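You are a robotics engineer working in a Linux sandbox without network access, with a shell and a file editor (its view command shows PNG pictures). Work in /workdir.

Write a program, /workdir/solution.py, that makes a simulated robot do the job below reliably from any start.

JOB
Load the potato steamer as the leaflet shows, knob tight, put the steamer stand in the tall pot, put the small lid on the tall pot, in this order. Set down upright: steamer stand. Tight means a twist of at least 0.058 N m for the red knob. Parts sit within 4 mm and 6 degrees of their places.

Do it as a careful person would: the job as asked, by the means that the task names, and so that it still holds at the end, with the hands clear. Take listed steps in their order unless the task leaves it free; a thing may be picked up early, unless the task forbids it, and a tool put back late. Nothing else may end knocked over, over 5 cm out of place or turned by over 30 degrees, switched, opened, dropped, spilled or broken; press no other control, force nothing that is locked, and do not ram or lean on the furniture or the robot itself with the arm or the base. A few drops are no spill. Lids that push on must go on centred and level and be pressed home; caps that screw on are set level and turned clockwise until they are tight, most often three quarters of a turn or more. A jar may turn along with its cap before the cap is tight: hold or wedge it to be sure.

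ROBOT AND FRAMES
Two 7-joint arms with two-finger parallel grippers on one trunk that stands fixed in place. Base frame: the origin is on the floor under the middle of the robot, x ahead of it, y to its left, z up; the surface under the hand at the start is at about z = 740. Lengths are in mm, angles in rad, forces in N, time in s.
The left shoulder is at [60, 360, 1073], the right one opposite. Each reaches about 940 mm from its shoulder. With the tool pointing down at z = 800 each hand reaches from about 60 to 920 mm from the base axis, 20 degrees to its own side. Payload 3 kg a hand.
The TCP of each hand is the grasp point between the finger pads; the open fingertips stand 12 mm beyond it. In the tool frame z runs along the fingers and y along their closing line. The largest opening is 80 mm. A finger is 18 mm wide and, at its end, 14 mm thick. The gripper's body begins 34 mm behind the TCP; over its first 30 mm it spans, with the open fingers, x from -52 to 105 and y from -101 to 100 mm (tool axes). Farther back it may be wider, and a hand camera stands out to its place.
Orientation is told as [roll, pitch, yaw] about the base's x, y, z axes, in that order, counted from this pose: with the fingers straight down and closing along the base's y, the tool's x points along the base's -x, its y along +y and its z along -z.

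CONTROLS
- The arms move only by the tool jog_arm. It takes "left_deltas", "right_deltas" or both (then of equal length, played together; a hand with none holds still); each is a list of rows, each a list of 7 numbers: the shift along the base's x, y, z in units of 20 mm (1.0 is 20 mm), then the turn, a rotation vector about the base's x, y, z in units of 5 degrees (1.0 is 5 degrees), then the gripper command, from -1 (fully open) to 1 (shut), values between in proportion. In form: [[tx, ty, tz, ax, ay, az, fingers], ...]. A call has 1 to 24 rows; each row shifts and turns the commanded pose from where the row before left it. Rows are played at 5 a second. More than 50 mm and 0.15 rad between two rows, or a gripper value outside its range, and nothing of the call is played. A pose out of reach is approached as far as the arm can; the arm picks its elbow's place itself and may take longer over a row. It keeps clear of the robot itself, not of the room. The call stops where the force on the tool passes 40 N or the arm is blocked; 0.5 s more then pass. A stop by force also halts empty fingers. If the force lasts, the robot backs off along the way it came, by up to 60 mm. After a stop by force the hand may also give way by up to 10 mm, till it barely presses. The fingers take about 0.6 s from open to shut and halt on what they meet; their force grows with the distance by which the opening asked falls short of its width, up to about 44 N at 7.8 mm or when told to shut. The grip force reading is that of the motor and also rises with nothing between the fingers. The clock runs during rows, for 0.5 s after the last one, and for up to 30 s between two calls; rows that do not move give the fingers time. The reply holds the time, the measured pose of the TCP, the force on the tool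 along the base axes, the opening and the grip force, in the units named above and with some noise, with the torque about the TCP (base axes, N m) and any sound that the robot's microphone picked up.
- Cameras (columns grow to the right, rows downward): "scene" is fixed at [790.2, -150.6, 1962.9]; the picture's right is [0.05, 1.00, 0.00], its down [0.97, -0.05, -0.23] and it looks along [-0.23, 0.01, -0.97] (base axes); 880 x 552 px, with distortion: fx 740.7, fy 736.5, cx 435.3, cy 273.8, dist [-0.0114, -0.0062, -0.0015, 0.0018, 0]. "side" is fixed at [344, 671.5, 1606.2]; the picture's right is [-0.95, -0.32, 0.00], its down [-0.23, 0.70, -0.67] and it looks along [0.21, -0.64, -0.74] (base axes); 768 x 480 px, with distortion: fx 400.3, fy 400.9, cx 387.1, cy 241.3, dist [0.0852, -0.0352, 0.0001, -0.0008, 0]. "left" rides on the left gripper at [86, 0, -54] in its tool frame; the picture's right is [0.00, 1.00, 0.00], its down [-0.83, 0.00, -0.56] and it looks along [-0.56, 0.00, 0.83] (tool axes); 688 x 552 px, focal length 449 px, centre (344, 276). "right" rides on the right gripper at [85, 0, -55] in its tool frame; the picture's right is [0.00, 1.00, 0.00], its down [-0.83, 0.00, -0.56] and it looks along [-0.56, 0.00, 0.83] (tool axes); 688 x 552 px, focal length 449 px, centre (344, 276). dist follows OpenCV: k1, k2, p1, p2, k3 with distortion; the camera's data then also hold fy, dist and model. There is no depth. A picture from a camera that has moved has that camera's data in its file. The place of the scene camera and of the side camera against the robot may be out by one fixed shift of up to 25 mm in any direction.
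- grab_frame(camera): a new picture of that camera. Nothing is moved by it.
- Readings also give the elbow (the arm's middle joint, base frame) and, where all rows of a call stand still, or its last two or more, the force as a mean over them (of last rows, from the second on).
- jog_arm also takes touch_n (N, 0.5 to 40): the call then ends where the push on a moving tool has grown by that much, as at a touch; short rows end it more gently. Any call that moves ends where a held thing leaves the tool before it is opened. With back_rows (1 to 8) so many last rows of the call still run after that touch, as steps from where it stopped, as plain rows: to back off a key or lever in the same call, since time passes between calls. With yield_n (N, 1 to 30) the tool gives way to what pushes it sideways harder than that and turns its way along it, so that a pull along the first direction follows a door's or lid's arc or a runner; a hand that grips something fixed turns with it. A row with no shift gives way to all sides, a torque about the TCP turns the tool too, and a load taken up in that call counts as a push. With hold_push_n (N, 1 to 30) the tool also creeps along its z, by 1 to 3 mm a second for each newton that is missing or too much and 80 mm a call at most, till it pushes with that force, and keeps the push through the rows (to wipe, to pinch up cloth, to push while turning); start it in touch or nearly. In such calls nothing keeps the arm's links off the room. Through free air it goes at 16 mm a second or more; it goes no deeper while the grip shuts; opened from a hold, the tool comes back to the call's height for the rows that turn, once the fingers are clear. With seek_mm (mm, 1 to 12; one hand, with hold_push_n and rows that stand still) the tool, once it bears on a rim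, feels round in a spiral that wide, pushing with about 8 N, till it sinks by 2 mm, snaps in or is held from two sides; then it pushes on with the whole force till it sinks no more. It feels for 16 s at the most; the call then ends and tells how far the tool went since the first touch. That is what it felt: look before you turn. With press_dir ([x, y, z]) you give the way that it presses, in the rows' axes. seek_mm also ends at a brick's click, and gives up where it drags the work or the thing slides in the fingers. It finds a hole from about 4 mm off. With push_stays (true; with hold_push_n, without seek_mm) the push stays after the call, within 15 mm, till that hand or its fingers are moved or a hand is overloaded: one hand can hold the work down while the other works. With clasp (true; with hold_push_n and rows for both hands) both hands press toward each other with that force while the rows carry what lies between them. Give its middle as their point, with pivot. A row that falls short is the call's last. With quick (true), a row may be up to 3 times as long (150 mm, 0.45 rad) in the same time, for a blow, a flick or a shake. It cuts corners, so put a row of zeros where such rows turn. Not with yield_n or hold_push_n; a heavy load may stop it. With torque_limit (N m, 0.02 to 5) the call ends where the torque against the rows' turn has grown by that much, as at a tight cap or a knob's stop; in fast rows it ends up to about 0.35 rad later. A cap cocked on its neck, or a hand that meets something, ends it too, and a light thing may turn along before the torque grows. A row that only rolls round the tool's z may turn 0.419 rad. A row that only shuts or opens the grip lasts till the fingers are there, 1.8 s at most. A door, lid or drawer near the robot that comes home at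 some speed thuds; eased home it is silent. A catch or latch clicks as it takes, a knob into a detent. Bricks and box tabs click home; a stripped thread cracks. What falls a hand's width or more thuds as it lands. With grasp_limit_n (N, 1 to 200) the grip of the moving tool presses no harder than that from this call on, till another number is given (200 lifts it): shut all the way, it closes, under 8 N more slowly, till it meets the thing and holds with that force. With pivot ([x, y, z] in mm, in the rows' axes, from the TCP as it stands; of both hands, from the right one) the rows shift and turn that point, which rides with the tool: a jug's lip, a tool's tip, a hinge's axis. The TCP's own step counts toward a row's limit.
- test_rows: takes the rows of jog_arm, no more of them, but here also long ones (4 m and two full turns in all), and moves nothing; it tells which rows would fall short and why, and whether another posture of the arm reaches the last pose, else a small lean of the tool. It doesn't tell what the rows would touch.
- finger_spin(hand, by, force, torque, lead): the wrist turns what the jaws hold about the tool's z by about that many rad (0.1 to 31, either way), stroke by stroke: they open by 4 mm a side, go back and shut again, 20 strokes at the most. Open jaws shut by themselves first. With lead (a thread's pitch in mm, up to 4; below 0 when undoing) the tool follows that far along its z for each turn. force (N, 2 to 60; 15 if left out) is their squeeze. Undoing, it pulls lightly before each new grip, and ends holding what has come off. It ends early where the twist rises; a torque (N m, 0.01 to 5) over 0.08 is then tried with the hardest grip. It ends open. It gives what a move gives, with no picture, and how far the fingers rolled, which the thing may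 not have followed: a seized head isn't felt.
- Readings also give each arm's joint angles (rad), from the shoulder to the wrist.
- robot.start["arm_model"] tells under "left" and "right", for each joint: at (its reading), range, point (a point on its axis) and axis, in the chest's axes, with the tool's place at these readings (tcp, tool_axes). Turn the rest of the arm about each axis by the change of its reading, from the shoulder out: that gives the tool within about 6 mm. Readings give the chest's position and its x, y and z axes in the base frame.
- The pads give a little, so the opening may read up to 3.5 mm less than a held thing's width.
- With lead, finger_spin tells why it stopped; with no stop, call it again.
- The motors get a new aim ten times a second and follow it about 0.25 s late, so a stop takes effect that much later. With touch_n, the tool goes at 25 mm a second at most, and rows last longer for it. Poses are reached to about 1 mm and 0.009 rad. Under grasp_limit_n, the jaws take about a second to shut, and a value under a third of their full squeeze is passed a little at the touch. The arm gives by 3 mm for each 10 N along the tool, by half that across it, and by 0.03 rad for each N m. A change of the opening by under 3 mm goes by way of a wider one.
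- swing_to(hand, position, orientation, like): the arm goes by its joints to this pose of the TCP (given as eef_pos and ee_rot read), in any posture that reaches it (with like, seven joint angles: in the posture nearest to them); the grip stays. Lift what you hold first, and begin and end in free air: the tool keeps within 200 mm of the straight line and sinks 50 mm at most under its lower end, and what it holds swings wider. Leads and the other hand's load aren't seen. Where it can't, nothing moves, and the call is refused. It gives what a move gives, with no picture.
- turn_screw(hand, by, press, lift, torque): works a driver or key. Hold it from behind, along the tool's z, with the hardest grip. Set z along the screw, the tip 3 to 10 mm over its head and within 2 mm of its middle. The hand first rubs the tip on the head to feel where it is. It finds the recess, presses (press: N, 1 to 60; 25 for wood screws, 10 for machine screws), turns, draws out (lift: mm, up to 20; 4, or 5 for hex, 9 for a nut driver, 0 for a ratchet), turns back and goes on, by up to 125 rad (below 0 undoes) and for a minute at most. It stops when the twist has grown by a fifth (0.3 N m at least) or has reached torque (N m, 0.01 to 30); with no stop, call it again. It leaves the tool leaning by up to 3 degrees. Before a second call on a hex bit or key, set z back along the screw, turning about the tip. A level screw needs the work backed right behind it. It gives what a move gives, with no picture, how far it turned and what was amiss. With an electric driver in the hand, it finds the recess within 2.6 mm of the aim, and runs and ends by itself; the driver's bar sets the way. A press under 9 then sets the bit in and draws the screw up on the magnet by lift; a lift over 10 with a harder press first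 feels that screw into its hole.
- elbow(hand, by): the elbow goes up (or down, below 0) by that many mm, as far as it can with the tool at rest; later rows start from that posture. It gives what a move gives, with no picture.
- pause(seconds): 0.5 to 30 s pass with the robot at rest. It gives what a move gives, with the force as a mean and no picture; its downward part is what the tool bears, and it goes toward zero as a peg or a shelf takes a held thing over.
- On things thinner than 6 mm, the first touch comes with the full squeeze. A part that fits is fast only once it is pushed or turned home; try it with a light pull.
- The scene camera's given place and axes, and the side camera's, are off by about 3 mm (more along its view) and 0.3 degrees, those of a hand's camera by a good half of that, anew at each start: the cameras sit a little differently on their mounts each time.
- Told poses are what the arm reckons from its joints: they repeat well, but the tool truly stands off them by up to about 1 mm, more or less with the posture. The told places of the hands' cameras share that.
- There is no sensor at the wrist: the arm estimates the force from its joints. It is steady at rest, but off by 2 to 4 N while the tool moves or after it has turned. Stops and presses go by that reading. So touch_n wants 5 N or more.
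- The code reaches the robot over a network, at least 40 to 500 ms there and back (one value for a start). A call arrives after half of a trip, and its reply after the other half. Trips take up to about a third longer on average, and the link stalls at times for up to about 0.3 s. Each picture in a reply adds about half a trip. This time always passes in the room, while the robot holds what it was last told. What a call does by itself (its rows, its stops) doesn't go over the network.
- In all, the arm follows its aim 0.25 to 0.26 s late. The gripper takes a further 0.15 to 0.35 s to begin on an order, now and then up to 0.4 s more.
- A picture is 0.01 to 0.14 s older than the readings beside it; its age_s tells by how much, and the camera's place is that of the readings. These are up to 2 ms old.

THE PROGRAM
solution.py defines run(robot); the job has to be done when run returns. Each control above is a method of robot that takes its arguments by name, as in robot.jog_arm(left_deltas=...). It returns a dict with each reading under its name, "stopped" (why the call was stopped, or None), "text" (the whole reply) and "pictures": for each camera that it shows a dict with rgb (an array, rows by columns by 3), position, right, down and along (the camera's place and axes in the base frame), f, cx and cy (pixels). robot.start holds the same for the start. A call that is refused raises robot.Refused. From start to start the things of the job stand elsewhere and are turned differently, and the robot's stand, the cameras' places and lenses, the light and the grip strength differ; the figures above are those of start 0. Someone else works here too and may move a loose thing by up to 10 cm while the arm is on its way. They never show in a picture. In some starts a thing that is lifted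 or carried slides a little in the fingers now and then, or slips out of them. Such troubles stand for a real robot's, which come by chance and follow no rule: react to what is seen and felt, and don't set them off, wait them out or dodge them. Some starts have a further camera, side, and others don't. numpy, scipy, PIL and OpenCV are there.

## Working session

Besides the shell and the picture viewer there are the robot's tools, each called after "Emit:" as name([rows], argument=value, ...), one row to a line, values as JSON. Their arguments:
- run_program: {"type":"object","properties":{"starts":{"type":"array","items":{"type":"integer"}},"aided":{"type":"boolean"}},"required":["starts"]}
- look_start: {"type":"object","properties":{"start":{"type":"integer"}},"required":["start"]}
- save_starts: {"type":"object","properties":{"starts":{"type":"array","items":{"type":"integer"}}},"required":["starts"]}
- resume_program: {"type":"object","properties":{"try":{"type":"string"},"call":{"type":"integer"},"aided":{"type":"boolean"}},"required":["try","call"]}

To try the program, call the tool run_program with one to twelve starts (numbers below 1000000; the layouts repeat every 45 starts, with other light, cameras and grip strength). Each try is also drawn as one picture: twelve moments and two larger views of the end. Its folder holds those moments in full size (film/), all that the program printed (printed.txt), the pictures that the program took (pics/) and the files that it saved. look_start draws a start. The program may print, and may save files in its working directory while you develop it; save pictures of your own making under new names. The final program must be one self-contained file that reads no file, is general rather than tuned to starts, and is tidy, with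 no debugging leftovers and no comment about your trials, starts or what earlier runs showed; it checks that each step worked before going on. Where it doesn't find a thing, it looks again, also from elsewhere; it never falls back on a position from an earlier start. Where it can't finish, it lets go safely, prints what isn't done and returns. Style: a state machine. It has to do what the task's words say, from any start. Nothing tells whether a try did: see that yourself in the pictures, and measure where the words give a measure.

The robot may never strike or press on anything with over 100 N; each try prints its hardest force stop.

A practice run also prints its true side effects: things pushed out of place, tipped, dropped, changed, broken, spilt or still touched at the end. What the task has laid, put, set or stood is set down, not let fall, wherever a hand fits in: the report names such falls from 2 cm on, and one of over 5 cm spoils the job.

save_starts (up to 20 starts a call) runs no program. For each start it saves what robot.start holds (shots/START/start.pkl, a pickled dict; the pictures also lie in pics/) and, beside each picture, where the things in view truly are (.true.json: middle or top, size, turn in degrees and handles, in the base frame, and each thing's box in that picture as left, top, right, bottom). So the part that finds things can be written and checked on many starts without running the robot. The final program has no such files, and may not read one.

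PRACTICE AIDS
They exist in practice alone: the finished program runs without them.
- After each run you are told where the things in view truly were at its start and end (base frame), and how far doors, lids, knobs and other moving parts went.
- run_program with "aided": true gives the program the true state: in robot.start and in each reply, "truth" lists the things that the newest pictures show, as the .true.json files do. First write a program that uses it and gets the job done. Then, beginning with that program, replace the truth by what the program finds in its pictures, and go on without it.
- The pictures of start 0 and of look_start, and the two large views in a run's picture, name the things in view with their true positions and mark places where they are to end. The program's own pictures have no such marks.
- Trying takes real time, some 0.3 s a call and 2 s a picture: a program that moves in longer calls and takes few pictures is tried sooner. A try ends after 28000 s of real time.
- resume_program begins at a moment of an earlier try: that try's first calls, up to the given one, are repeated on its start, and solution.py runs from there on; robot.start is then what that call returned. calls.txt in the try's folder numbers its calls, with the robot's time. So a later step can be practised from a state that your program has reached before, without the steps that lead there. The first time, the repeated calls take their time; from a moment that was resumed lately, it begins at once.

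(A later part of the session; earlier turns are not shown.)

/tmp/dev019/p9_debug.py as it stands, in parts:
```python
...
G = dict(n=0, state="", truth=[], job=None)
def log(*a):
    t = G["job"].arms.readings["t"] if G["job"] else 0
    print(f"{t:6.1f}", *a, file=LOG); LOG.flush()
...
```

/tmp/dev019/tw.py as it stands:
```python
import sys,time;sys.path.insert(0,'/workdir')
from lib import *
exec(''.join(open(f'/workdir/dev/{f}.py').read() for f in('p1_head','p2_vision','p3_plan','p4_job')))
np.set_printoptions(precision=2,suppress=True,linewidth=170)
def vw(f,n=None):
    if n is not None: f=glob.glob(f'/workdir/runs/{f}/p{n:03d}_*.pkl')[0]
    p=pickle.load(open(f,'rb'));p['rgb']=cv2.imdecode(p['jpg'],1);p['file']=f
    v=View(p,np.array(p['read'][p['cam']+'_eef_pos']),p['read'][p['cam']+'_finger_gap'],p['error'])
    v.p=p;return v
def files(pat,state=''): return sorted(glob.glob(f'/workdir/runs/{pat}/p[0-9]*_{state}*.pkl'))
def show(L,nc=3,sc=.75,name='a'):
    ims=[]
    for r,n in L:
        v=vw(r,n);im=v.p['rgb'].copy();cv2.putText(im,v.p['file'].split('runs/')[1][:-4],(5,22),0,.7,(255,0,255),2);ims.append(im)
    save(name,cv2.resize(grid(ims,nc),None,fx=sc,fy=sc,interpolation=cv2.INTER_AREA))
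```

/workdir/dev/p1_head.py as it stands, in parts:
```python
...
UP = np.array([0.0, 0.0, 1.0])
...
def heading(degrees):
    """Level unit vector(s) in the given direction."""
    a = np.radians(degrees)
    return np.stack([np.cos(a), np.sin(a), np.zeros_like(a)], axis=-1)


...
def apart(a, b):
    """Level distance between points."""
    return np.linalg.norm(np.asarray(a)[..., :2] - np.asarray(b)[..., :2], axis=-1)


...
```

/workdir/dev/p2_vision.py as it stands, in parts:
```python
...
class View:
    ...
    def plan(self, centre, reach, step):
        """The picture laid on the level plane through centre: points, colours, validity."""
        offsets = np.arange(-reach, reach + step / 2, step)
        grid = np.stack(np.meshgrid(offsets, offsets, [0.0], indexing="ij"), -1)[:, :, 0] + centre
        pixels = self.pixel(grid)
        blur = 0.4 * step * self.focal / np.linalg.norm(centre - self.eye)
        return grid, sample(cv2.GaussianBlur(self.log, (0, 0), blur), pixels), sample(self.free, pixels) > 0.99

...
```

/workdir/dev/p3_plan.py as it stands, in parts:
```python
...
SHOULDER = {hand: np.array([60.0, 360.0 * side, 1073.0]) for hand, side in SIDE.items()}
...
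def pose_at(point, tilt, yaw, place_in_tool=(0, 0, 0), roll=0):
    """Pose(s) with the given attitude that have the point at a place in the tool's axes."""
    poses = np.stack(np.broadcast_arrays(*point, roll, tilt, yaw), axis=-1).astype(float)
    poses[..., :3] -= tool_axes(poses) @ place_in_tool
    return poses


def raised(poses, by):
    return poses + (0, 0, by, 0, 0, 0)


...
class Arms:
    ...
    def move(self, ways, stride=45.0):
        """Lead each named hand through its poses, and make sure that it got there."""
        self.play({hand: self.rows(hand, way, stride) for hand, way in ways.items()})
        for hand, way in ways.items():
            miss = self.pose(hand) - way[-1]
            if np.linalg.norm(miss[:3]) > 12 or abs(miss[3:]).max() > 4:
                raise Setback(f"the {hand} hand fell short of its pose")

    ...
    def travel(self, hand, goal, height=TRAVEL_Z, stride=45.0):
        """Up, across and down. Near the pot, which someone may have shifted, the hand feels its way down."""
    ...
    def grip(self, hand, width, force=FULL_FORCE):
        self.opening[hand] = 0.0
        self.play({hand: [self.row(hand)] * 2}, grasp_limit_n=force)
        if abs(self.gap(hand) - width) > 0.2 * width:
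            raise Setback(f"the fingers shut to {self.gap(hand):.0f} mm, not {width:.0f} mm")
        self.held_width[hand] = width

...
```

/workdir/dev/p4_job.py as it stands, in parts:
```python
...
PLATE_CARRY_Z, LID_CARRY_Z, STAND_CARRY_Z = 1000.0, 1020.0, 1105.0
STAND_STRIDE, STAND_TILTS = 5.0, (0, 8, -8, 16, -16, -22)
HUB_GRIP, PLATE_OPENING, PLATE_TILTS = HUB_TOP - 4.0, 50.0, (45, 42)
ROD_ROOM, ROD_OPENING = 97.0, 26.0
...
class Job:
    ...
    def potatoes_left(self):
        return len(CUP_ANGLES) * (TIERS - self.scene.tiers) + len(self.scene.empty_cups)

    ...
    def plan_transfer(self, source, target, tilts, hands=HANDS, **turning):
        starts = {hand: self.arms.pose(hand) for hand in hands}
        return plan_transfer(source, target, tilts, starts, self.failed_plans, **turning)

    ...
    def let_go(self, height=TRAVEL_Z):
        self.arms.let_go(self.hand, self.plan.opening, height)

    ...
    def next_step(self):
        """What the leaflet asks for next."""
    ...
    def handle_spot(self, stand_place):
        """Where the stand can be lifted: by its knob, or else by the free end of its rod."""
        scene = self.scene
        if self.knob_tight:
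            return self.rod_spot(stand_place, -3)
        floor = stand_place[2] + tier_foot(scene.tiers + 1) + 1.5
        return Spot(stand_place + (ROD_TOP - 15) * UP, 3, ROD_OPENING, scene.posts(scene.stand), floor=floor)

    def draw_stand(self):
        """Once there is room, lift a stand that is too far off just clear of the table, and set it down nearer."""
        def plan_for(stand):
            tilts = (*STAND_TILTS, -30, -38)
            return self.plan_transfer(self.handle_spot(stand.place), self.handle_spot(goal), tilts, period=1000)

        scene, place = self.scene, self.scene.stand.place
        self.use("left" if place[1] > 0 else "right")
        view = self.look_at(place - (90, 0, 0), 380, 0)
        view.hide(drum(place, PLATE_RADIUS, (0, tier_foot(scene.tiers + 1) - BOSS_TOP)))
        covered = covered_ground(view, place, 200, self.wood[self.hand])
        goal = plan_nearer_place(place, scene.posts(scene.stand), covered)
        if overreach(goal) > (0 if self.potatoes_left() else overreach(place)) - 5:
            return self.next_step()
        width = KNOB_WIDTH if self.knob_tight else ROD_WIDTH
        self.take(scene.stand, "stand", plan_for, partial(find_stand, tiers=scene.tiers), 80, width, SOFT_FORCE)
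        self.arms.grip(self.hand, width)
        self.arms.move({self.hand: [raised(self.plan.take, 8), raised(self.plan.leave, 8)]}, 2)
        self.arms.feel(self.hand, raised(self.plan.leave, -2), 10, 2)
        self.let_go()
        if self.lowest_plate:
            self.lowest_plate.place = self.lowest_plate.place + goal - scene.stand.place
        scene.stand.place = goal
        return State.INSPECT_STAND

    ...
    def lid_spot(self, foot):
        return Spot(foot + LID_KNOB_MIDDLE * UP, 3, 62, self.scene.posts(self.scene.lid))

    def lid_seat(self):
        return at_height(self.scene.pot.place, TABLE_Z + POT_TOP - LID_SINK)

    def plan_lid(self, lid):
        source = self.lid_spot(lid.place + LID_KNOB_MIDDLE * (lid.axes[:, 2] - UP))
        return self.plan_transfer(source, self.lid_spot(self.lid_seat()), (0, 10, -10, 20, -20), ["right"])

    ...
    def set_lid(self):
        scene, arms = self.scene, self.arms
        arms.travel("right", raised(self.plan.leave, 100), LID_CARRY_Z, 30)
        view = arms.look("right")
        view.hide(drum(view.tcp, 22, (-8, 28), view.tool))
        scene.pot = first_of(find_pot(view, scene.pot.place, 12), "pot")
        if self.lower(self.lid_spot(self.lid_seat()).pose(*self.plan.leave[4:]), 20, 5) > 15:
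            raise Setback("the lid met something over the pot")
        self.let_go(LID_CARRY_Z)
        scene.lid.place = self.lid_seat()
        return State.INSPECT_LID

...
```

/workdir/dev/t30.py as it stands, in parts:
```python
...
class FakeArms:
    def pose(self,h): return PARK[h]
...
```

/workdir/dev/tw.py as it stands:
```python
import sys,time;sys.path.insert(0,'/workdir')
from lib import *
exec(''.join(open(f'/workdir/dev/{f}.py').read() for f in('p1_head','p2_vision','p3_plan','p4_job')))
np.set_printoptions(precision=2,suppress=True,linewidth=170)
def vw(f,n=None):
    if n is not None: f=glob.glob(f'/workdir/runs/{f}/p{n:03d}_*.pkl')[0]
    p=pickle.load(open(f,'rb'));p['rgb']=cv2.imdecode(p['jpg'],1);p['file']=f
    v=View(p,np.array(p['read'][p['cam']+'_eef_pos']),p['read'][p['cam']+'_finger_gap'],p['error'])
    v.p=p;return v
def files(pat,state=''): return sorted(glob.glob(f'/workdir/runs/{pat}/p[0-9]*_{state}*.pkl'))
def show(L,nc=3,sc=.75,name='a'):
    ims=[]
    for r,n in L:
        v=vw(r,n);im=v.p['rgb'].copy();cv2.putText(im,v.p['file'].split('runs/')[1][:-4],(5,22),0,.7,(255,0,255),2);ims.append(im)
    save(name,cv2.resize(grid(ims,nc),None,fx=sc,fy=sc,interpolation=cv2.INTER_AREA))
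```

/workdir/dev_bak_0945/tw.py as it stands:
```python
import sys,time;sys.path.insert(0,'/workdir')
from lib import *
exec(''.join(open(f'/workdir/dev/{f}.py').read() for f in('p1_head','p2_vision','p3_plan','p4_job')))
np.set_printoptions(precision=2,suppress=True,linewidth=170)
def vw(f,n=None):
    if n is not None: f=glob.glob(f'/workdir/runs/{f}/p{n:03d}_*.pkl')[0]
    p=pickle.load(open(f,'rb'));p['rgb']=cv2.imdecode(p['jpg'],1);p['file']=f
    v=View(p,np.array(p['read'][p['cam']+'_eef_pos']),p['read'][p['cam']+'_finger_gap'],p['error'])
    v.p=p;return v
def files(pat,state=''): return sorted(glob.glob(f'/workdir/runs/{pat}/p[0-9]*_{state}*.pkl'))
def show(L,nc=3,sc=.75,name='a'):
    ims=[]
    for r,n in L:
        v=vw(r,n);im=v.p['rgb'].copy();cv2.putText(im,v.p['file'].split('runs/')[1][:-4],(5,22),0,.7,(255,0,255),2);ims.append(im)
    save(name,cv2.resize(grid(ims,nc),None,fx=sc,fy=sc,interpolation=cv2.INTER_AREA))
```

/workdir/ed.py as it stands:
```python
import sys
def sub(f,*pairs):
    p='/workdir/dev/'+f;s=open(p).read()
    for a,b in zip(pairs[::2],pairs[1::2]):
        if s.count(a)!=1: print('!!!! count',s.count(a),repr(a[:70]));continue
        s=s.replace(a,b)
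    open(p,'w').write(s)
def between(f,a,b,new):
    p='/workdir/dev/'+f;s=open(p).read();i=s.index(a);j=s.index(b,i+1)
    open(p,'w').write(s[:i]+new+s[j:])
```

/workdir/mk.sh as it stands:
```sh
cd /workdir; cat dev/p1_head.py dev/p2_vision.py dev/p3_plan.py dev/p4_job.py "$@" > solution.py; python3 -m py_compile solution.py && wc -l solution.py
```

```bash
cd /workdir && python3 - <<'E'
exec(open('/workdir/dev/tw.py').read())
show([('043_start40',11),('043_start40',12),('043_start40',13),('043_start41',89),('043_start86',36),('043_start40',25)],3,.62)
E
sed -n 156,176p runs/043_start40/log.txt | cut -c1-200; echo; sed -n 160,180p runs/043_start41/log.txt | cut -c1-200; grep -n "find_pot" runs/043_start{40,41,86}/log.txt | cut -c1-200
```

```text
 247.9 == DRAW_STAND (1, 8, False, False)
 254.1    move l 24 [ 370.3  559.6 1200.3   -0.2    0.    30.1] F [2.9, 0.7, -2.2] -0.05 gap 50.3 0.0 [-15 -36 -13 133  -8  82   5]  
 257.6    move r 13 [ 682.7  -42.7 1029.1    0.    29.9  -44.8] F [-0.8, 1.3, -0.1] 0.18 gap 80.0 0.1 [14 39  8 69 22 86 61]  
 258.9 look 32 right
 262.7    move r 8 [740.8  -9.8 966.3   0.   -8.  -10.4] F [-0.2, 1.0, 1.0] 0.18 gap 26.1 0.0 [27 42  2 73 -7 59 42]  
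 264.0 look 33 right
 264.0    find_plates [741.3 -10.3 760.1] [(array([740.1,  -9.9, 759.3]), 0.71, np.float64(59.8), np.float64(0.5), 'err', array([-0.9, -0.9]))]
 266.2    move r 3 [740.1 -10.1 909.8   0.   -8.   -9.9] F [-0.1, 1.1, 0.3] 0.05 gap 26.1 0.1 [27 46  1 76 -8 52 42]  
 268.0    feel r 5 [739.4  -9.  886.5   0.   -8.   -9.9] F [-0.3, -0.6, 0.4] 0.16 gap 26.1 0.0 [27 47  1 76 -8 50 43]  
 271.7    grip r 2 [739.3  -9.  886.5   0.   -8.   -9.9] F [-0.4, -0.9, -0.2] 0.1 gap 5.9 5.6 [27 47  1 76 -8 50 43]  
 271.7    plan Plan(cost=np.float64(-0.08249928075033433), hand='right', take=array([739.7,  -9.8, 887.1,   0. ,  -8. , -10. ]), leave=array([712.2, -34.3, 887.1,   0. ,  -8. , -10. ]), opening=26.0)
 273.3    grip r 2 [739.3  -9.  886.5   0.   -8.   -9.9] F [-0.2, -0.7, -0.3] 0.06 gap 5.5 26.2 [27 47  1 76 -8 50 43]  
 278.9    move r 24 [713.3 -35.  895.4   0.   -8.   -9.9] F [0.1, 0.9, -3.4] 0.02 gap 5.5 25.9 [26 40  1 88 -8 46 42]  
 280.9    feel r 6 [712.5 -34.5 886.6   0.   -8.   -9.9] F [-1.3, -0.8, 3.1] 0.11 gap 5.5 26.0 [26 41  1 88 -8 45 42]  
 284.4    let_go r 11 [712.4 -34.6 953.    0.   -8.   -9.8] F [0.3, -0.8, 0.0] 0.03 gap 26.1 0.1 [26 35  1 87 -7 52 41]  
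 284.4 == INSPECT_STAND (1, 8, False, False)
 287.6    move r 12 [728.6 -76.5 960.5  -0.2  30.  -70.6] F [0.4, 0.9, -0.3] -0.06 gap 26.1 0.0 [13 40  5 79 30 67 74]  
 288.9 look 34 right
 288.9   truth [('stand', 713.0, -35.0, 819.0, -9.0, 0), ('potato', 736.0, 0.0, 777.0, 37.0, 0), ('plate', 714.0, -35.0, 781.0, -30.0, 0)]
 288.9    find_plates [712.6 -34.4 760.1] [(array([712.3, -34.9, 759.7]), 0.84, np.float64(61.1), np.float64(0.3), 'err', array([-1.7,  0.1]))]
 288.9    cups [(array([733.1,   2.7]), array([ 1.7, -1.2]), 0.89), (array([669.3, -35.8]), None, None), (array([734.5, -71.7]), None, None)]

 257.3 == DRAW_STAND (1, 7, False, False)
 262.8    move l 21 [ 658.9   72.6 1028.4   -0.2   10.1   -0. ] F [2.0, -0.5, -2.4] -0.08 gap 50.2 0.1 [ 46  31 -28  83  18  79  15]  
 265.4 look 28 left
 268.5    move l 5 [805.2  73.3 966.1  -0.4 -16.3  10.1] F [3.0, 0.0, -1.6] -0.18 gap 26.1 0.1 [ 32  46 -15  71   3  50  32]  
 269.8 look 29 left
 269.8    find_plates [805.3  71.7 760. ] [(array([804.9,  71.9, 759.4]), 0.62, np.float64(60.2), np.float64(0.5), 'err', array([-0.1, -0.1]))]
 272.4    move l 3 [803.9  70.8 909.1   0.3 -16.    9.9] F [3.2, -0.1, -2.2] -0.13 gap 26.1 0.0 [ 33  50 -14  72   3  46  33]  
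 274.1    feel l 5 [804.2  71.5 887.5   0.3 -16.    9.9] F [-1.4, 0.9, 1.8] -0.01 gap 26.1 0.1 [ 32  52 -14  72   3  44  33]  
 277.0    grip l 2 [804.1  71.4 887.5  -0.1 -15.9  10. ] F [-1.5, 0.5, 0.6] -0.14 gap 5.9 5.2 [ 32  52 -14  72   3  44  33]  
 277.0    plan Plan(cost=np.float64(0.45593712077089743), hand='left', take=array([804.1,  71.7, 886.9,   0. , -16. ,  10. ]), leave=array([723.3,  57.3, 886.9,   0. , -16. ,  10. ]), opening=26.0)
 278.1    grip l 2 [804.2  71.4 887.5  -0.1 -15.9  10. ] F [-1.5, 0.6, 0.6] -0.14 gap 5.9 4.8 [ 32  52 -14  72   3  44  33]  
 288.7    move l 46 [724.6  59.8 894.9  -0.1 -15.9  10. ] F [0.0, -0.2, -2.2] 0.04 gap 5.9 4.7 [ 39  39 -16  95   0  35  38]  
 290.6    feel l 6 [723.7  57.1 888.1   0.2 -16.3  10. ] F [1.4, 1.1, 3.1] -0.1 gap 5.9 4.5 [ 40  39 -16  95   0  34  39]  
 294.4    let_go l 11 [723.   56.5 951.4   0.4 -16.1   9.9] F [-1.9, 0.8, -1.2] -0.13 gap 25.7 0.0 [ 40  34 -17  94  -1  41  38]  
 294.4 == INSPECT_STAND (1, 7, False, False)
 297.6    move l 12 [739.1 100.9 961.5   0.2  29.9  70.1] F [0.5, -0.2, -1.3] -0.37 gap 25.7 0.0 [21 41 -9 76 38 72 68]  
 298.9 look 30 left
 298.9   truth [('stand', 725.0, 58.0, 819.0, -111.0, 0), ('potato', 682.0, 58.0, 777.0, -168.0, 0), ('potato', 744.0, 94.0, 777.0, 110.0, 25), ('plate', 725.0, 58.0, 781.0, -29.0, 0)]
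 298.9    find_plates [724.1  57.4 760. ] [(array([725. ,  57.9, 759.7]), 0.89, np.float64(62.6), np.float64(0.1), 'err', array([ 0. , -0.1]))]
 298.9    cups [(array([744.8,  96. ]), array([-1.9, -1.8]), 0.85), (array([682.1,  55.9]), array([-1.7,  1.2]), 0.89), (array([748.2,  21.6]), None, None)]
 298.9    find_potatoes [724.1  57.4 787.5] [(array([739.5,  90.6, 787.5]), 0.74, np.float64(0.0), np.float64(0.0), 'err', array([-4.5, -3.4])), (array([680.2,  54.9, 787.5]), 0.66, np.float64(0.0), n
runs/043_start40/log.txt:104: 172.7    find_potatoes [740.4 -10.3 787.6] []
runs/043_start40/log.txt:130: 214.7    find_potatoes [740.6 -10.3 787.6] []
runs/043_start40/log.txt:135: 221.3    find_potatoes [653.7 -13.8 756. ] [(array([654. , -10.5, 756. ]), 0.84, np.float64(0.0), np.float64(0.0), 'err', array([-3. , -0.5]))]
runs/043_start40/log.txt:155: 247.9    find_potatoes [741.1  -9.6 787.6] [(array([762.7,  24.9, 787.6]), 0.86, np.float64(0.0), np.float64(0.0), 'err', array([-0.3, -2.1]))]
runs/043_start40/log.txt:177: 288.9    find_potatoes [712.6 -34.4 787.6] [(array([733.9,   0.1, 787.6]), 0.87, np.float64(0.0), np.float64(0.0), 'err', array([-2.1,  0.1]))]
runs/043_start40/log.txt:182: 303.6    find_potatoes [571.  -87.3 756. ] [(array([571.4, -84.4, 756. ]), 0.89, np.float64(0.0), np.float64(0.0), 'err', array([-1.6,  0.6]))]
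runs/043_start40/log.txt:202: 328.1    find_potatoes [714.2 -36.5 787.6] [(array([734.5, -73.1, 787.6]), 0.85, np.float64(0.0), np.float64(0.0), 'err', array([ 0.5, -0.1])), (array([736. ,  -1.7, 787.
runs/043_start40/log.txt:207: 333.6    find_potatoes [609.   84.3 756. ] [(array([612. ,  87.5, 756. ]), 0.85, np.float64(0.0), np.float64(0.0), 'err', array([ 1. , -2.5]))]
runs/043_start40/log.txt:252: 396.1    find_potatoes [713.5 -36.7 829.6] []
runs/043_start40/log.txt:258: 417.1    find_potatoes [ 584.  -194.9  756. ] [(array([ 585.6, -192.5,  756. ]), 0.92, np.float64(0.0), np.float64(0.0), 'err', array([-0.4, -0.5]))]
runs/043_start40/log.txt:262: 429.2    find_potatoes [ 584.6 -192.5  758. ] [(array([ 585.6, -193.6,  758. ]), 0.91, np.float64(0.0), np.float64(0.0), 'err', array([-0.4, -1.6]))]
runs/043_start40/log.txt:281: 453.7    find_potatoes [713.8 -36.8 829.6] [(array([672. , -38.6, 829.6]), 0.86, np.float64(0.0), np.float64(0.0), 'err', array([ 2. , -1.6]))]
runs/043_start40/log.txt:286: 465.1    find_potatoes [ 667.2 -163.2  756. ] [(array([ 670.7, -163.2,  756. ]), 0.77, np.float64(0.0), np.float64(0.0), 'err', array([ 0.7, -3.2]))]
runs/043_start40/log.txt:290: 476.8    find_potatoes [ 669.7 -161.4  754. ] [(array([ 668.8, -161.3,  754. ]), 0.81, np.float64(0.0), np.float64(0.0), 'err', array([-1.2, -1.3]))]
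runs/043_start40/log.txt:295: 497.7    find_potatoes [ 668.8 -161.3  754. ] [(array([ 670.6, -162.2,  754. ]), 0.81, np.float64(0.0), np.float64(0.0), 'err', array([ 0.6, -2.2]))]
runs/043_start40/log.txt:315: 527.6    find_potatoes [712.8 -37.3 829.6] [(array([730.5,  -0.9, 829.6]), 0.86, np.float64(0.0), np.float64(0.0), 'err', array([-2.5, -2.9])), (array([669.9, -38.9, 829.
runs/043_start40/log.txt:321: 541.3    find_potatoes [502.9  99.1 756. ] [(array([501.5, 103.1, 756. ]), 0.84, np.float64(0.0), np.float64(0.0), 'err', array([-2.5, -0.9]))]
runs/043_start40/log.txt:325: 547.7    find_potatoes [502.3 103.1 754. ] [(array([503.1, 102.7, 754. ]), 0.86, np.float64(0.0), np.float64(0.0), 'err', array([-0.9, -1.3]))]
runs/043_start40/log.txt:369: 608.8    find_potatoes [712.7 -37.4 871.6] []
runs/043_start40/log.txt:375: 622.8    find_potatoes [525.    2.9 756. ] [(array([523.3,   6.1, 756. ]), 0.8, np.float64(0.0), np.float64(0.0), 'err', array([-2.7,  0.1]))]
runs/043_start40/log.txt:379: 630.3    find_potatoes [524.1   6.1 754. ] [(array([524.8,   5.4, 754. ]), 0.78, np.float64(0.0), np.float64(0.0), 'err', array([-1.2, -0.6]))]
runs/043_start40/log.txt:398: 653.7    find_potatoes [713.7 -36.7 871.6] [(array([669.9, -39.6, 871.6]), 0.66, np.float64(0.0), np.float64(0.0), 'err', array([-0.1, -2.6]))]
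runs/043_start40/log.txt:403: 664.3    find_potatoes [ 729.3 -375.1  756. ] [(array([ 734.2, -374.3,  756. ]), 0.84, np.float64(0.0), np.float64(0.0), 'err', array([ 3.2, -1.3]))]
runs/043_start40/log.txt:407: 679.2    find_potatoes [ 732.6 -373.7  754. ] [(array([ 730.9, -372.8,  754. ]), 0.83, np.float64(0.0), np.float64(0.0), 'err', array([-0.1,  0.2]))]
runs/043_start40/log.txt:426: 701.2    find_potatoes [712.4 -35.8 871.6] [(array([733. , -70.8, 871.6]), 0.88, np.float64(0.0), np.float64(0.0), 'err', array([-2. ,  2.2])), (array([668.8, -38.4, 871.
runs/043_start40/log.txt:432: 720.5    find_potatoes [ 453.3 -184.1  756. ] [(array([ 456.8, -180.7,  756. ]), 0.79, np.float64(0.0), np.float64(0.0), 'err', array([ 2.8, -0.7]))]
runs/043_start40/log.txt:436: 731.7    find_potatoes [ 458.5 -180.2  758. ] [(array([ 454.9, -177.6,  758. ]), 0.77, np.float64(0.0), np.float64(0.0), 'err', array([0.9, 2.4]))]
runs/043_start40/log.txt:440: 743.5    find_potatoes [ 454.8 -180.2  754. ] [(array([ 455.1, -181.6,  754. ]), 0.86, np.float64(0.0), np.float64(0.0), 'err', array([ 1.1, -1.6]))]
runs/043_start40/log.txt:677:1105.0    find_pot [ 529.6 -417.3  740.1] [(array([ 529.3, -417.6,  739.9]), 0.95, np.float64(95.0), np.float64(0.0), 'err', array([-1.7, -1.6]))]
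runs/043_start40/log.txt:693:1163.2    find_pot [ 529.3 -417.6  739.9] [(array([ 531. , -417.8,  740. ]), 0.94, np.float64(110.0), np.float64(0.0), 'err', array([-0. , -1.8]))]
runs/043_start40/log.txt:701:1180.5    find_pot [ 529.3 -417.6  739.9] [(array([ 529.2, -417.6,  739.9]), 0.95, np.float64(95.0), np.float64(0.0), 'err', array([-1.8, -1.6]))]
runs/043_start40/log.txt:715:1201.8    find_pot [ 529.2 -417.6  739.9] [(array([ 530.8, -417.5,  740.1]), 0.93, np.float64(140.0), np.float64(0.0), 'err', array([-0.2, -1.5]))]
runs/043_start41/log.txt:67: 124.6    find_potatoes [804.9  71.2 787.5] []
runs/043_start41/log.txt:91: 158.4    find_potatoes [805.1  71.3 787.5] []
runs/043_start41/log.txt:96: 166.4    find_potatoes [648.6 111.7 756. ] [(array([650.1, 115.1, 756. ]), 0.86, np.float64(0.0), np.float64(0.0), 'err', array([0.1, 1.1]))]
runs/043_start41/log.txt:116: 189.8    find_potatoes [805.4  72.3 787.5] [(array([760.3,  70.3, 787.5]), 0.66, np.float64(0.0), np.float64(0.0), 'err', array([-1.7, -1.7]))]
runs/043_start41/log.txt:124: 208.3    find_potatoes [640.5   8.3 756. ] [(array([644.6,  12.2, 756. ]), 0.74, np.float64(0.0), np.float64(0.0), 'err', array([2.6, 3.2]))]
runs/043_start41/log.txt:144: 234.8    find_potatoes [805.4  72.5 787.5] [(array([820.2, 104.8, 787.5]), 0.72, np.float64(0.0), np.float64(0.0), 'err', array([-3.8, -3.2])), (array([760.5,  70.6, 787.
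runs/043_start41/log.txt:159: 257.3    find_potatoes [805.4  71.8 787.5] [(array([823.8, 108.2, 787.5]), 0.88, np.float64(0.0), np.float64(0.0), 'err', array([-1.2, -1.8])), (array([760.5,  70.2, 787.
runs/043_start41/log.txt:180: 298.9    find_potatoes [724.1  57.4 787.5] [(array([739.5,  90.6, 787.5]), 0.74, np.float64(0.0), np.float64(0.0), 'err', array([-4.5, -3.4])), (array([680.2,  54.9, 787.
runs/043_start41/log.txt:186: 313.7    find_potatoes [583.3  65.  756. ] [(array([586.1,  64.2, 756. ]), 0.82, np.float64(0.0), np.float64(0.0), 'err', array([ 2.1, -2.8]))]
runs/043_start41/log.txt:190: 320.2    find_potatoes [584.8  65.8 754. ] [(array([582.8,  67.2, 754. ]), 0.6, np.float64(0.0), np.float64(0.0), 'err', array([-1.2,  0.2]))]
runs/043_start41/log.txt:235: 388.3    find_potatoes [724.9  58.3 829.5] []
runs/043_start41/log.txt:240: 396.1    find_potatoes [645.5 -93.8 756. ] [(array([645.7, -94.8, 756. ]), 0.9, np.float64(0.0), np.float64(0.0), 'err', array([-0.3,  0.2]))]
runs/043_start41/log.txt:260: 417.1    find_potatoes [724.7  58.  829.5] [(array([679.6,  55.1, 829.5]), 0.62, np.float64(0.0), np.float64(0.0), 'err', array([-1.4, -0.9]))]
runs/043_start41/log.txt:265: 426.2    find_potatoes [576.   -0.3 756. ] [(array([574.3,   1. , 756. ]), 0.81, np.float64(0.0), np.float64(0.0), 'err', array([-1.7,  1. ]))]
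runs/043_start41/log.txt:269: 433.9    find_potatoes [575.2   1.  754. ] [(array([575.4,   0.1, 754. ]), 0.84, np.float64(0.0), np.float64(0.0), 'err', array([-0.6,  0.1]))]
runs/043_start41/log.txt:288: 454.8    find_potatoes [724.3  57.7 829.5] [(array([741.5,  94.3, 829.5]), 0.89, np.float64(0.0), np.float64(0.0), 'err', array([-1.5, -1.7])), (array([679.1,  55.3, 829.
runs/043_start41/log.txt:294: 476.1    find_potatoes [ 603.6 -166.4  756. ] [(array([ 603.4, -167.5,  756. ]), 0.89, np.float64(0.0), np.float64(0.0), 'err', array([-0.6,  0.5]))]
runs/043_start41/log.txt:366: 576.0    find_potatoes [723.8  57.3 871.5] []
runs/043_start41/log.txt:372: 590.6    find_potatoes [ 570.1 -257.1  756. ] [(array([ 570.8, -258.5,  756. ]), 0.82, np.float64(0.0), np.float64(0.0), 'err', array([-1.2, -1.5]))]
runs/043_start41/log.txt:392: 615.7    find_potatoes [726.1  56.8 871.5] [(array([682.4,  51.3, 871.5]), 0.63, np.float64(0.0), np.float64(0.0), 'err', array([ 0.4, -2.7]))]
runs/043_start41/log.txt:397: 627.8    find_potatoes [ 653.1 -237.7  756. ] [(array([ 655.1, -240. ,  756. ]), 0.83, np.float64(0.0), np.float64(0.0), 'err', array([-0.9, -2. ]))]
runs/043_start41/log.txt:401: 637.5    find_potatoes [ 655.5 -239.3  754. ] [(array([ 656. , -239.2,  754. ]), 0.84, np.float64(0.0), np.float64(0.0), 'err', array([ 0. , -1.2]))]
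runs/043_start41/log.txt:420: 661.6    find_potatoes [726.4  56.8 871.5] [(array([683.1,  51.5, 871.5]), 0.64, np.float64(0.0), np.float64(0.0), 'err', array([ 1.1, -2.5]))]
runs/043_start41/log.txt:425: 671.4    find_potatoes [ 697.9 -163.7  756. ] [(array([ 698.1, -162.9,  756. ]), 0.88, np.float64(0.0), np.float64(0.0), 'err', array([ 0.1, -0.9]))]
runs/043_start41/log.txt:586: 913.7    find_pot [ 767.4 -409.6  740. ] [(array([ 765.2, -410.5,  739.9]), 0.92, np.float64(155.0), np.float64(0.0), 'err', array([-2.8, -0.5]))]
runs/043_start41/log.txt:602: 972.9    find_pot [ 765.2 -410.5  739.9] [(array([ 769.7, -410.6,  740. ]), 0.94, np.float64(155.0), np.float64(0.0), 'err', array([ 1.7, -0.6]))]
runs/043_start41/log.txt:610: 992.7    find_pot [ 765.2 -410.5  739.9] [(array([ 764.9, -410.4,  739.9]), 0.92, np.float64(165.0), np.float64(0.0), 'err', array([-3.1, -0.4]))]
runs/043_start41/log.txt:632:1018.0    find_pot [ 764.9 -410.4  739.9] [(array([ 764.8, -410.4,  739.9]), 0.92, np.float64(165.0), np.float64(0.0), 'err', array([-3.2, -0.4]))]
runs/043_start41/log.txt:647:1044.9    find_pot [ 764.8 -410.4  739.9] []
runs/043_start41/log.txt:689:1135.9    find_pot [ 764.2 -410.1  739.9] [(array([ 765., -413.,  740.]), 0.76, np.float64(15.0), np.float64(0.0), 'err', array([-3., -3.]))]
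runs/043_start41/log.txt:709:1158.2    find_pot [ 765. -413.  740.] [(array([ 764.7, -410.7,  739.9]), 0.89, np.float64(175.0), np.float64(0.0), 'err', array([-3.3, -0.7]))]
runs/043_start86/log.txt:67: 126.6    find_potatoes [805.7  71.1 787.6] []
runs/043_start86/log.txt:91: 163.3    find_potatoes [805.5  71.8 787.6] []
runs/043_start86/log.txt:96: 171.9    find_potatoes [650.1 110.6 756. ] [(array([649.9, 115.4, 756. ]), 0.8, np.float64(0.0), np.float64(0.0), 'err', array([-0.1,  1.4]))]
runs/043_start86/log.txt:116: 196.1    find_potatoes [805.   72.7 787.6] [(array([762.7,  69.3, 787.6]), 0.69, np.float64(0.0), np.float64(0.0), 'err', array([ 1.7, -2.7]))]
runs/043_start86/log.txt:125: 214.5    find_potatoes [641.9   7.4 756. ] [(array([644.8,  13.3, 756. ]), 0.71, np.float64(0.0), np.float64(0.0), 'err', array([2.8, 4.3]))]
runs/043_start86/log.txt:129: 223.9    find_potatoes [643.5  11.8 754. ] [(array([641.6,  11.4, 754. ]), 0.83, np.float64(0.0), np.float64(0.0), 'err', array([-0.4,  2.4]))]
runs/043_start86/log.txt:133: 234.8    find_potatoes [641.6  11.4 754. ] [(array([644.2,  10.7, 754. ]), 0.74, np.float64(0.0), np.float64(0.0), 'err', array([2.2, 1.7]))]
runs/043_start86/log.txt:154: 267.1    find_potatoes [805.3  73.3 787.6] [(array([762.7,  72.5, 787.6]), 0.89, np.float64(0.0), np.float64(0.0), 'err', array([ 1.7, -0.5])), (array([829. , 106.1, 787.
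runs/043_start86/log.txt:175: 308.6    find_potatoes [724.1  58.3 787.6] [(array([682.3,  59.4, 787.6]), 0.89, np.float64(0.0), np.float64(0.0), 'err', array([ 1.3, -0.6])), (array([747.9,  93.6, 787.
runs/043_start86/log.txt:181: 324.3    find_potatoes [584.6  64.  756. ] [(array([585.9,  63. , 756. ]), 0.8, np.float64(0.0), np.float64(0.0), 'err', array([ 1.9, -4. ]))]
runs/043_start86/log.txt:185: 330.6    find_potatoes [584.5  64.7 754. ] [(array([582.4,  67.2, 754. ]), 0.6, np.float64(0.0), np.float64(0.0), 'err', array([-1.6,  0.2]))]
runs/043_start86/log.txt:284: 467.1    find_potatoes [725.   59.7 829.5] []
runs/043_start86/log.txt:289: 475.2    find_potatoes [646.7 -94.9 756. ] [(array([645.8, -93.6, 756. ]), 0.88, np.float64(0.0), np.float64(0.0), 'err', array([-0.2,  1.4]))]
runs/043_start86/log.txt:309: 497.3    find_potatoes [725.1  59.2 829.5] [(array([679.8,  58.6, 829.5]), 0.7, np.float64(0.0), np.float64(0.0), 'err', array([-0.2,  0.6]))]
runs/043_start86/log.txt:315: 523.3    find_potatoes [ 570.6 -257.1  756. ] [(array([ 575.8, -257.5,  756. ]), 0.77, np.float64(0.0), np.float64(0.0), 'err', array([ 3.8, -0.5]))]
runs/043_start86/log.txt:319: 532.8    find_potatoes [ 577.9 -257.9  758. ] [(array([ 577.7, -257.9,  758. ]), 0.79, np.float64(0.0), np.float64(0.0), 'err', array([ 5.7, -0.9]))]
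runs/043_start86/log.txt:338: 560.1    find_potatoes [724.   57.1 829.5] [(array([680.2,  52.4, 829.5]), 0.66, np.float64(0.0), np.float64(0.0), 'err', array([ 0.2, -1.6])), (array([752.7,  24.3, 829.
runs/043_start86/log.txt:344: 576.1    find_potatoes [573.7  -0.2 756. ] [(array([574.7,  -0. , 756. ]), 0.81, np.float64(0.0), np.float64(0.0), 'err', array([-1.3, -0. ]))]
runs/043_start86/log.txt:348: 581.2    find_potatoes [575.5   0.2 754. ] [(array([575.8,   0. , 754. ]), 0.81, np.float64(0.0), np.float64(0.0), 'err', array([-0.2,  0. ]))]
runs/043_start86/log.txt:405: 660.6    find_potatoes [724.5  59.4 871.5] []
runs/043_start86/log.txt:411: 680.7    find_potatoes [ 604.6 -168.2  756. ] [(array([ 603.4, -168.3,  756. ]), 0.87, np.float64(0.0), np.float64(0.0), 'err', array([-0.6, -0.3]))]
runs/043_start86/log.txt:415: 690.4    find_potatoes [ 602.8 -168.9  758. ] [(array([ 602.6, -168.7,  758. ]), 0.9, np.float64(0.0), np.float64(0.0), 'err', array([-1.4, -0.7]))]
runs/043_start86/log.txt:434: 715.4    find_potatoes [724.9  57.1 871.5] [(array([683.3,  54.7, 871.5]), 0.63, np.float64(0.0), np.float64(0.0), 'err', array([ 1.3, -5.3]))]
runs/043_start86/log.txt:439: 726.9    find_potatoes [ 699.6 -163.2  756. ] [(array([ 697.5, -163.2,  756. ]), 0.87, np.float64(0.0), np.float64(0.0), 'err', array([-0.5, -0.2]))]
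runs/043_start86/log.txt:458: 752.0    find_potatoes [723.9  56.9 871.5] [(array([742.7,  18. , 871.5]), 0.63, np.float64(0.0), np.float64(0.0), 'err', array([-2.3, -1. ]))]
runs/043_start86/log.txt:463: 764.4    find_potatoes [ 653.2 -237.9  756. ] [(array([ 654.6, -239.5,  756. ]), 0.79, np.float64(0.0), np.float64(0.0), 'err', array([-1.4, -1.5]))]
runs/043_start86/log.txt:467: 774.0    find_potatoes [ 655.1 -238.8  754. ] [(array([ 655.4, -239.1,  754. ]), 0.81, np.float64(0.0), np.float64(0.0), 'err', array([-0.6, -1.1]))]
runs/043_start86/log.txt:633:1036.8    find_pot [ 765.6 -409.9  740. ] [(array([ 766. , -410. ,  739.9]), 0.92, np.float64(165.0), np.float64(0.0), 'err', array([-2.,  0.]))]
runs/043_start86/log.txt:648:1095.9    find_pot [ 766.  -410.   739.9] [(array([ 771.5, -411.2,  740. ]), 0.95, np.float64(115.0), np.float64(0.0), 'err', array([ 3.5, -1.2]))]
runs/043_start86/log.txt:656:1115.1    find_pot [ 766.  -410.   739.9] [(array([ 765.9, -409.9,  739.9]), 0.93, np.float64(155.0), np.float64(0.0), 'err', array([-2.1,  0.1]))]
runs/043_start86/log.txt:670:1140.1    find_pot [ 765.9 -409.9  739.9] [(array([ 767.2, -407.6,  740. ]), 0.77, np.float64(155.0), np.float64(0.0), 'err', array([-0.8,  2.4]))]
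```

View /workdir/v/a.png

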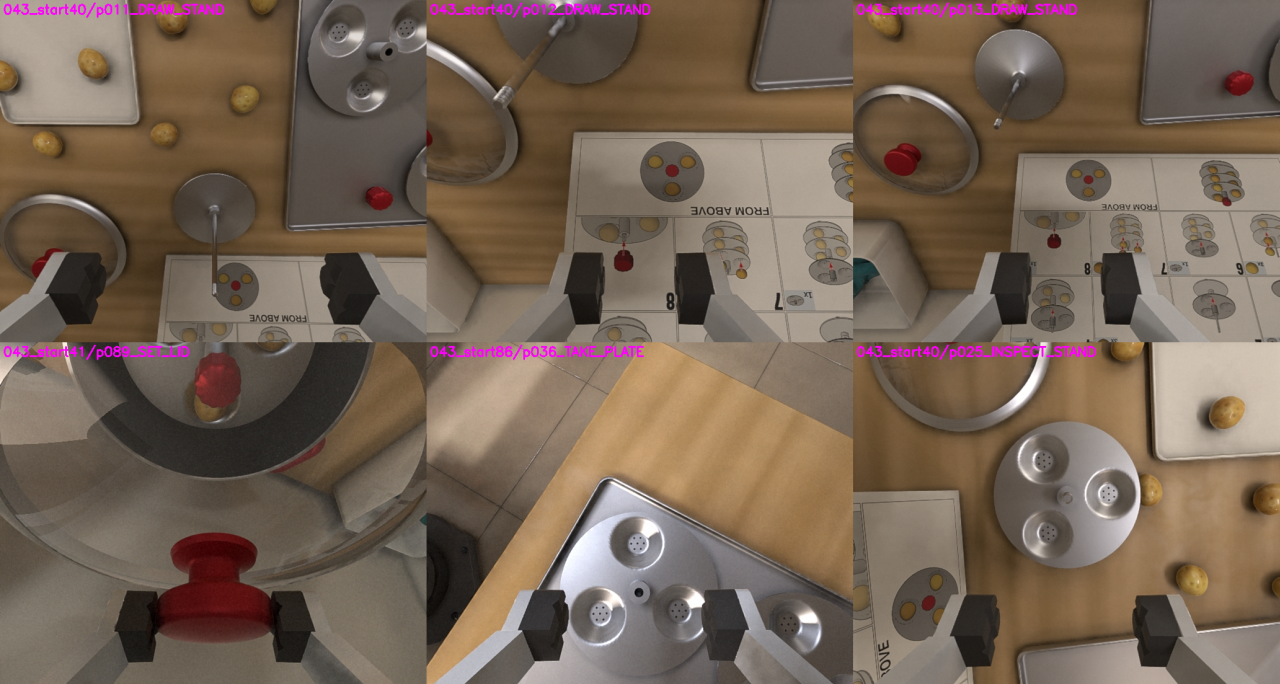

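```bash
cd /workdir && python3 - <<'E'
import glob,re,collections
hard=collections.defaultdict(list); stops=collections.defaultdict(list); n=collections.Counter()
for f in sorted(glob.glob('runs/0[2-4]*/log.txt')):
    L=open(f).read().split('\n'); st=''
    for i,l in enumerate(L):
        if ' == ' in l: st=l.split()[2]
        if re.search(r' grip [lr]',l) and ' plan ' in L[i-1]:
            hard[st].append(float(re.search(r'gap \S+ (\S+)',l)[1]))
        if re.search(r' feel [lr]',l):
            n[st]+=1
            if 'as was asked' in l:
                m=re.search(r'F \[(.*?)\]',l); stops[st].append((f[5:-8],float(m[1].split(',')[2])))
for k,v in hard.items(): print(k,len(v),sorted(v)[:6])
for k,v in stops.items(): print(k,n[k],len(v),sorted(v,key=lambda a:a[1])[:7], 'median',sorted(a[1] for a in v)[len(v)//2])
print(n)
E
grep -A3 "DRAW_STAND (1, 7" -A14 runs/043_start86/log.txt | grep "grip\|move l 4" | cut -c1-140
```

```text
TAKE_STAND 24 [21.6, 22.1, 22.8, 24.0, 24.3, 25.7]
CENTRE_STAND 2 [25.3, 31.3]
DRAW_STAND 3 [4.8, 26.2, 32.9]
TAKE_LID 33 1 [('025_start20', 0.7)] median 0.7
SET_LID 26 20 [('034_start1956', -4.1), ('034_start1772', -4.0), ('026_start381', -3.5), ('029_start1244', -3.5), ('026_start658', -3.4), ('025_start20', -3.1), ('026_start279', -3.0)] median -2.5
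TAKE_POTATO 267 7 [('026_start325', 0.2), ('026_start136', 0.3), ('026_start381', 0.5), ('037_start2347', 0.8), ('034_start1956', 1.3), ('034_start2002', 1.5), ('034_start2002', 1.7)] median 0.8
SET_KNOB 70 70 [('034_start2049', -2.3), ('026_start279', -2.0), ('034_start1772', -1.4), ('043_start86', -1.2), ('026_start185', -1.1), ('034_start1726', -1.0), ('034_start1818', -0.8)] median 0.5
FREE_KNOB 22 9 [('026_start565', -1.2), ('043_start40', -1.1), ('026_start185', -0.1), ('043_start86', -0.1), ('026_start519', 0.2), ('026_start325', 0.4), ('038_start2545', 0.9)] median 0.2
CENTRE_POTATO 58 6 [('026_start427', -0.4), ('026_start185', 0.7), ('026_start427', 0.7), ('026_start427', 1.7), ('026_start611', 2.0), ('026_start185', 2.1)] median 1.7
THREAD_PLATE 74 9 [('034_start1864', -0.3), ('026_start611', 0.9), ('034_start1626', 1.1), ('034_start1772', 1.2), ('043_start86', 1.6), ('026_start231', 1.7), ('034_start1910', 2.9)] median 1.6
LOWER_STAND 24 14 [('026_start279', -5.2), ('034_start1726', -4.1), ('043_start40', -3.9), ('034_start1864', -3.7), ('034_start2049', -3.2), ('026_start325', -3.0), ('034_start1956', -3.0)] median -2.9
ALIGN_PLATE 10 2 [('026_start325', 1.3), ('026_start325', 2.1)] median 2.1
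RECOVER 4 1 [('034_start1818', -0.8)] median -0.8
RIGHT_KNOB 24 5 [('035_start1726', 0.2), ('035_start1726', 0.3), ('035_start1726', 0.3), ('038_start2545', 0.6), ('035_start1726', 1.5)] median 0.3
TAKE_PLATE 79 1 [('043_start86', 1.5)] median 1.5
Counter({'TAKE_POTATO': 267, 'SEAT_POTATO': 222, 'TAKE_PLATE': 79, 'THREAD_PLATE': 74, 'SET_KNOB': 70, 'CENTRE_POTATO': 58, 'TAKE_LID': 33, 'TAKE_KNOB': 30, 'SET_LID': 26, 'TAKE_STAND': 24, 'LOWER_STAND': 24, 'RIGHT_KNOB': 24, 'FREE_KNOB': 22, 'ALIGN_PLATE': 10, 'DRAW_STAND': 6, 'TIGHTEN_KNOB': 4, 'CENTRE_STAND': 4, 'RECOVER': 4})
 286.2    grip l 2 [803.5  70.9 886.6   0.  -15.8  20.4] F [-1.1, -0.3, 2.1] 0.04 gap 5.8 7.2 [ 33  53 -14  69   0  47  45]  
 287.8    grip l 2 [803.5  70.9 886.6   0.  -15.8  20.3] F [-1.1, -0.1, 2.2] -0.01 gap 5.5 32.9 [ 33  53 -14  69   0  47  45]  
 298.5    move l 46 [722.5  59.1 895.7   0.  -15.8  19.9] F [-1.4, -0.6, -1.6] 0.01 gap 5.5 32.6 [ 40  39 -16  93  -3  38  50]  
```

```bash
cd /workdir && python3 - <<'E'
from ed import *
sub('p4_job.py',
'''        self.arms.grip(self.hand, width)
        self.arms.move({self.hand: [raised(self.plan.take, 8), raised''','''        self.arms.let_go(self.hand, width + 5)
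        self.arms.grip(self.hand, width)
        self.arms.move({self.hand: [raised(self.plan.take, 8), raised''',
'''        arms.travel("right", raised(self.plan.leave, 100), LID_CARRY_Z, 30)
''','''        tilt, yaw = self.plan.leave[4:]
        lookout = pose_at(self.plan.leave[:3] + 100 * UP + 3 * min(tilt, 0) * heading(yaw), tilt, yaw)
        arms.travel("right", lookout, LID_CARRY_Z, 30)
''',
"self.lid_spot(self.lid_seat()).pose(*self.plan.leave[4:]), 20, 5)","self.lid_spot(self.lid_seat()).pose(tilt, yaw), 20, 5)",
"(0, 10, -10, 20, -20), [\"right\"])","LID_TILTS, [\"right\"])",
"HUB_GRIP, PLATE_OPENING, PLATE_TILTS =","ROD_TILTS, LID_TILTS = (*STAND_TILTS, -30, -38), (0, 10, -10, 20, -20, -32)\nHUB_GRIP, PLATE_OPENING, PLATE_TILTS =",
'''            tilts = (*STAND_TILTS, -30, -38)
            return self.plan_transfer(self.handle_spot(stand.place), self.handle_spot(goal), tilts, period=1000)''',
'''            return self.plan_transfer(self.handle_spot(stand.place), self.handle_spot(goal), ROD_TILTS, period=1000)''')
E
cat > dev/x20.py <<'E'

_ds = Job.draw_stand
def ds(self):
    G.setdefault("far", self.scene.stand.place[0] > 790)
    if G["far"] and self.potatoes_left(): return self.next_step()
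    return _ds(self)
Job.draw_stand = ds
_tg = Job.tighten_knob
def tg(self):
    global LEANING_REACH, LID_TILTS
    r = _tg(self)
    if G.get("far"):
        LEANING_REACH = apart(self.scene.stand.place, SHOULDER["right"]) - 8; LID_TILTS = (-32,)
    return r
Job.tighten_knob = tg
E
python3 dev/t30.py | awk '{print $1,$(NF-1),$NF}' | tr '\n' ' '; sh mk.sh dev/p9_debug.py dev/x20.py
```

```text
0 (0.2, 10) 1 (0.2, 10) 2 (0.2, 10) 3 (0.3, -10) 4 (0.2, 10) 5 (0.6, -10) 6 (0.2, 10) 7 (0.5, -10) 8 (0.5, -10) 9 (0.3, 10) 10 (0.0, 0) 11 (0.0, 0) 12 (0.2, 10) 13 (0.2, 10) 14 (0.2, 10) 15 (0.0, 0) 16 (0.2, 0) 17 (0.2, 0) 18 (0.2, 10) 19 (0.0, 0) 20 (0.1, 0) 21 (0.2, 10) 22 (0.0, 0) 23 (0.2, 0) 24 (0.3, 10) 25 (0.6, -10) 26 (0.1, 0) 27 (0.5, -10) 28 (0.2, 10) 29 (0.4, -10) 30 (0.2, 0) 31 (0.2, 10) 32 (0.2, 0) 33 (0.2, 10) 34 (0.2, 10) 35 (0.0, 0) 36 (0.2, 10) 37 (0.2, 10) 38 (1.1, -20) 39 (0.2, 10) 40 (0.9, -10) 41 (1.6, -20) 42 (0.2, 0) 43 (0.0, 0) 44 (0.4, -10) 85 (0.9, -10) 86 (1.6, -20) 131 (1.6, -20) 176 (1.6, -20) 221 (1.6, -20) 1953 solution.py
```

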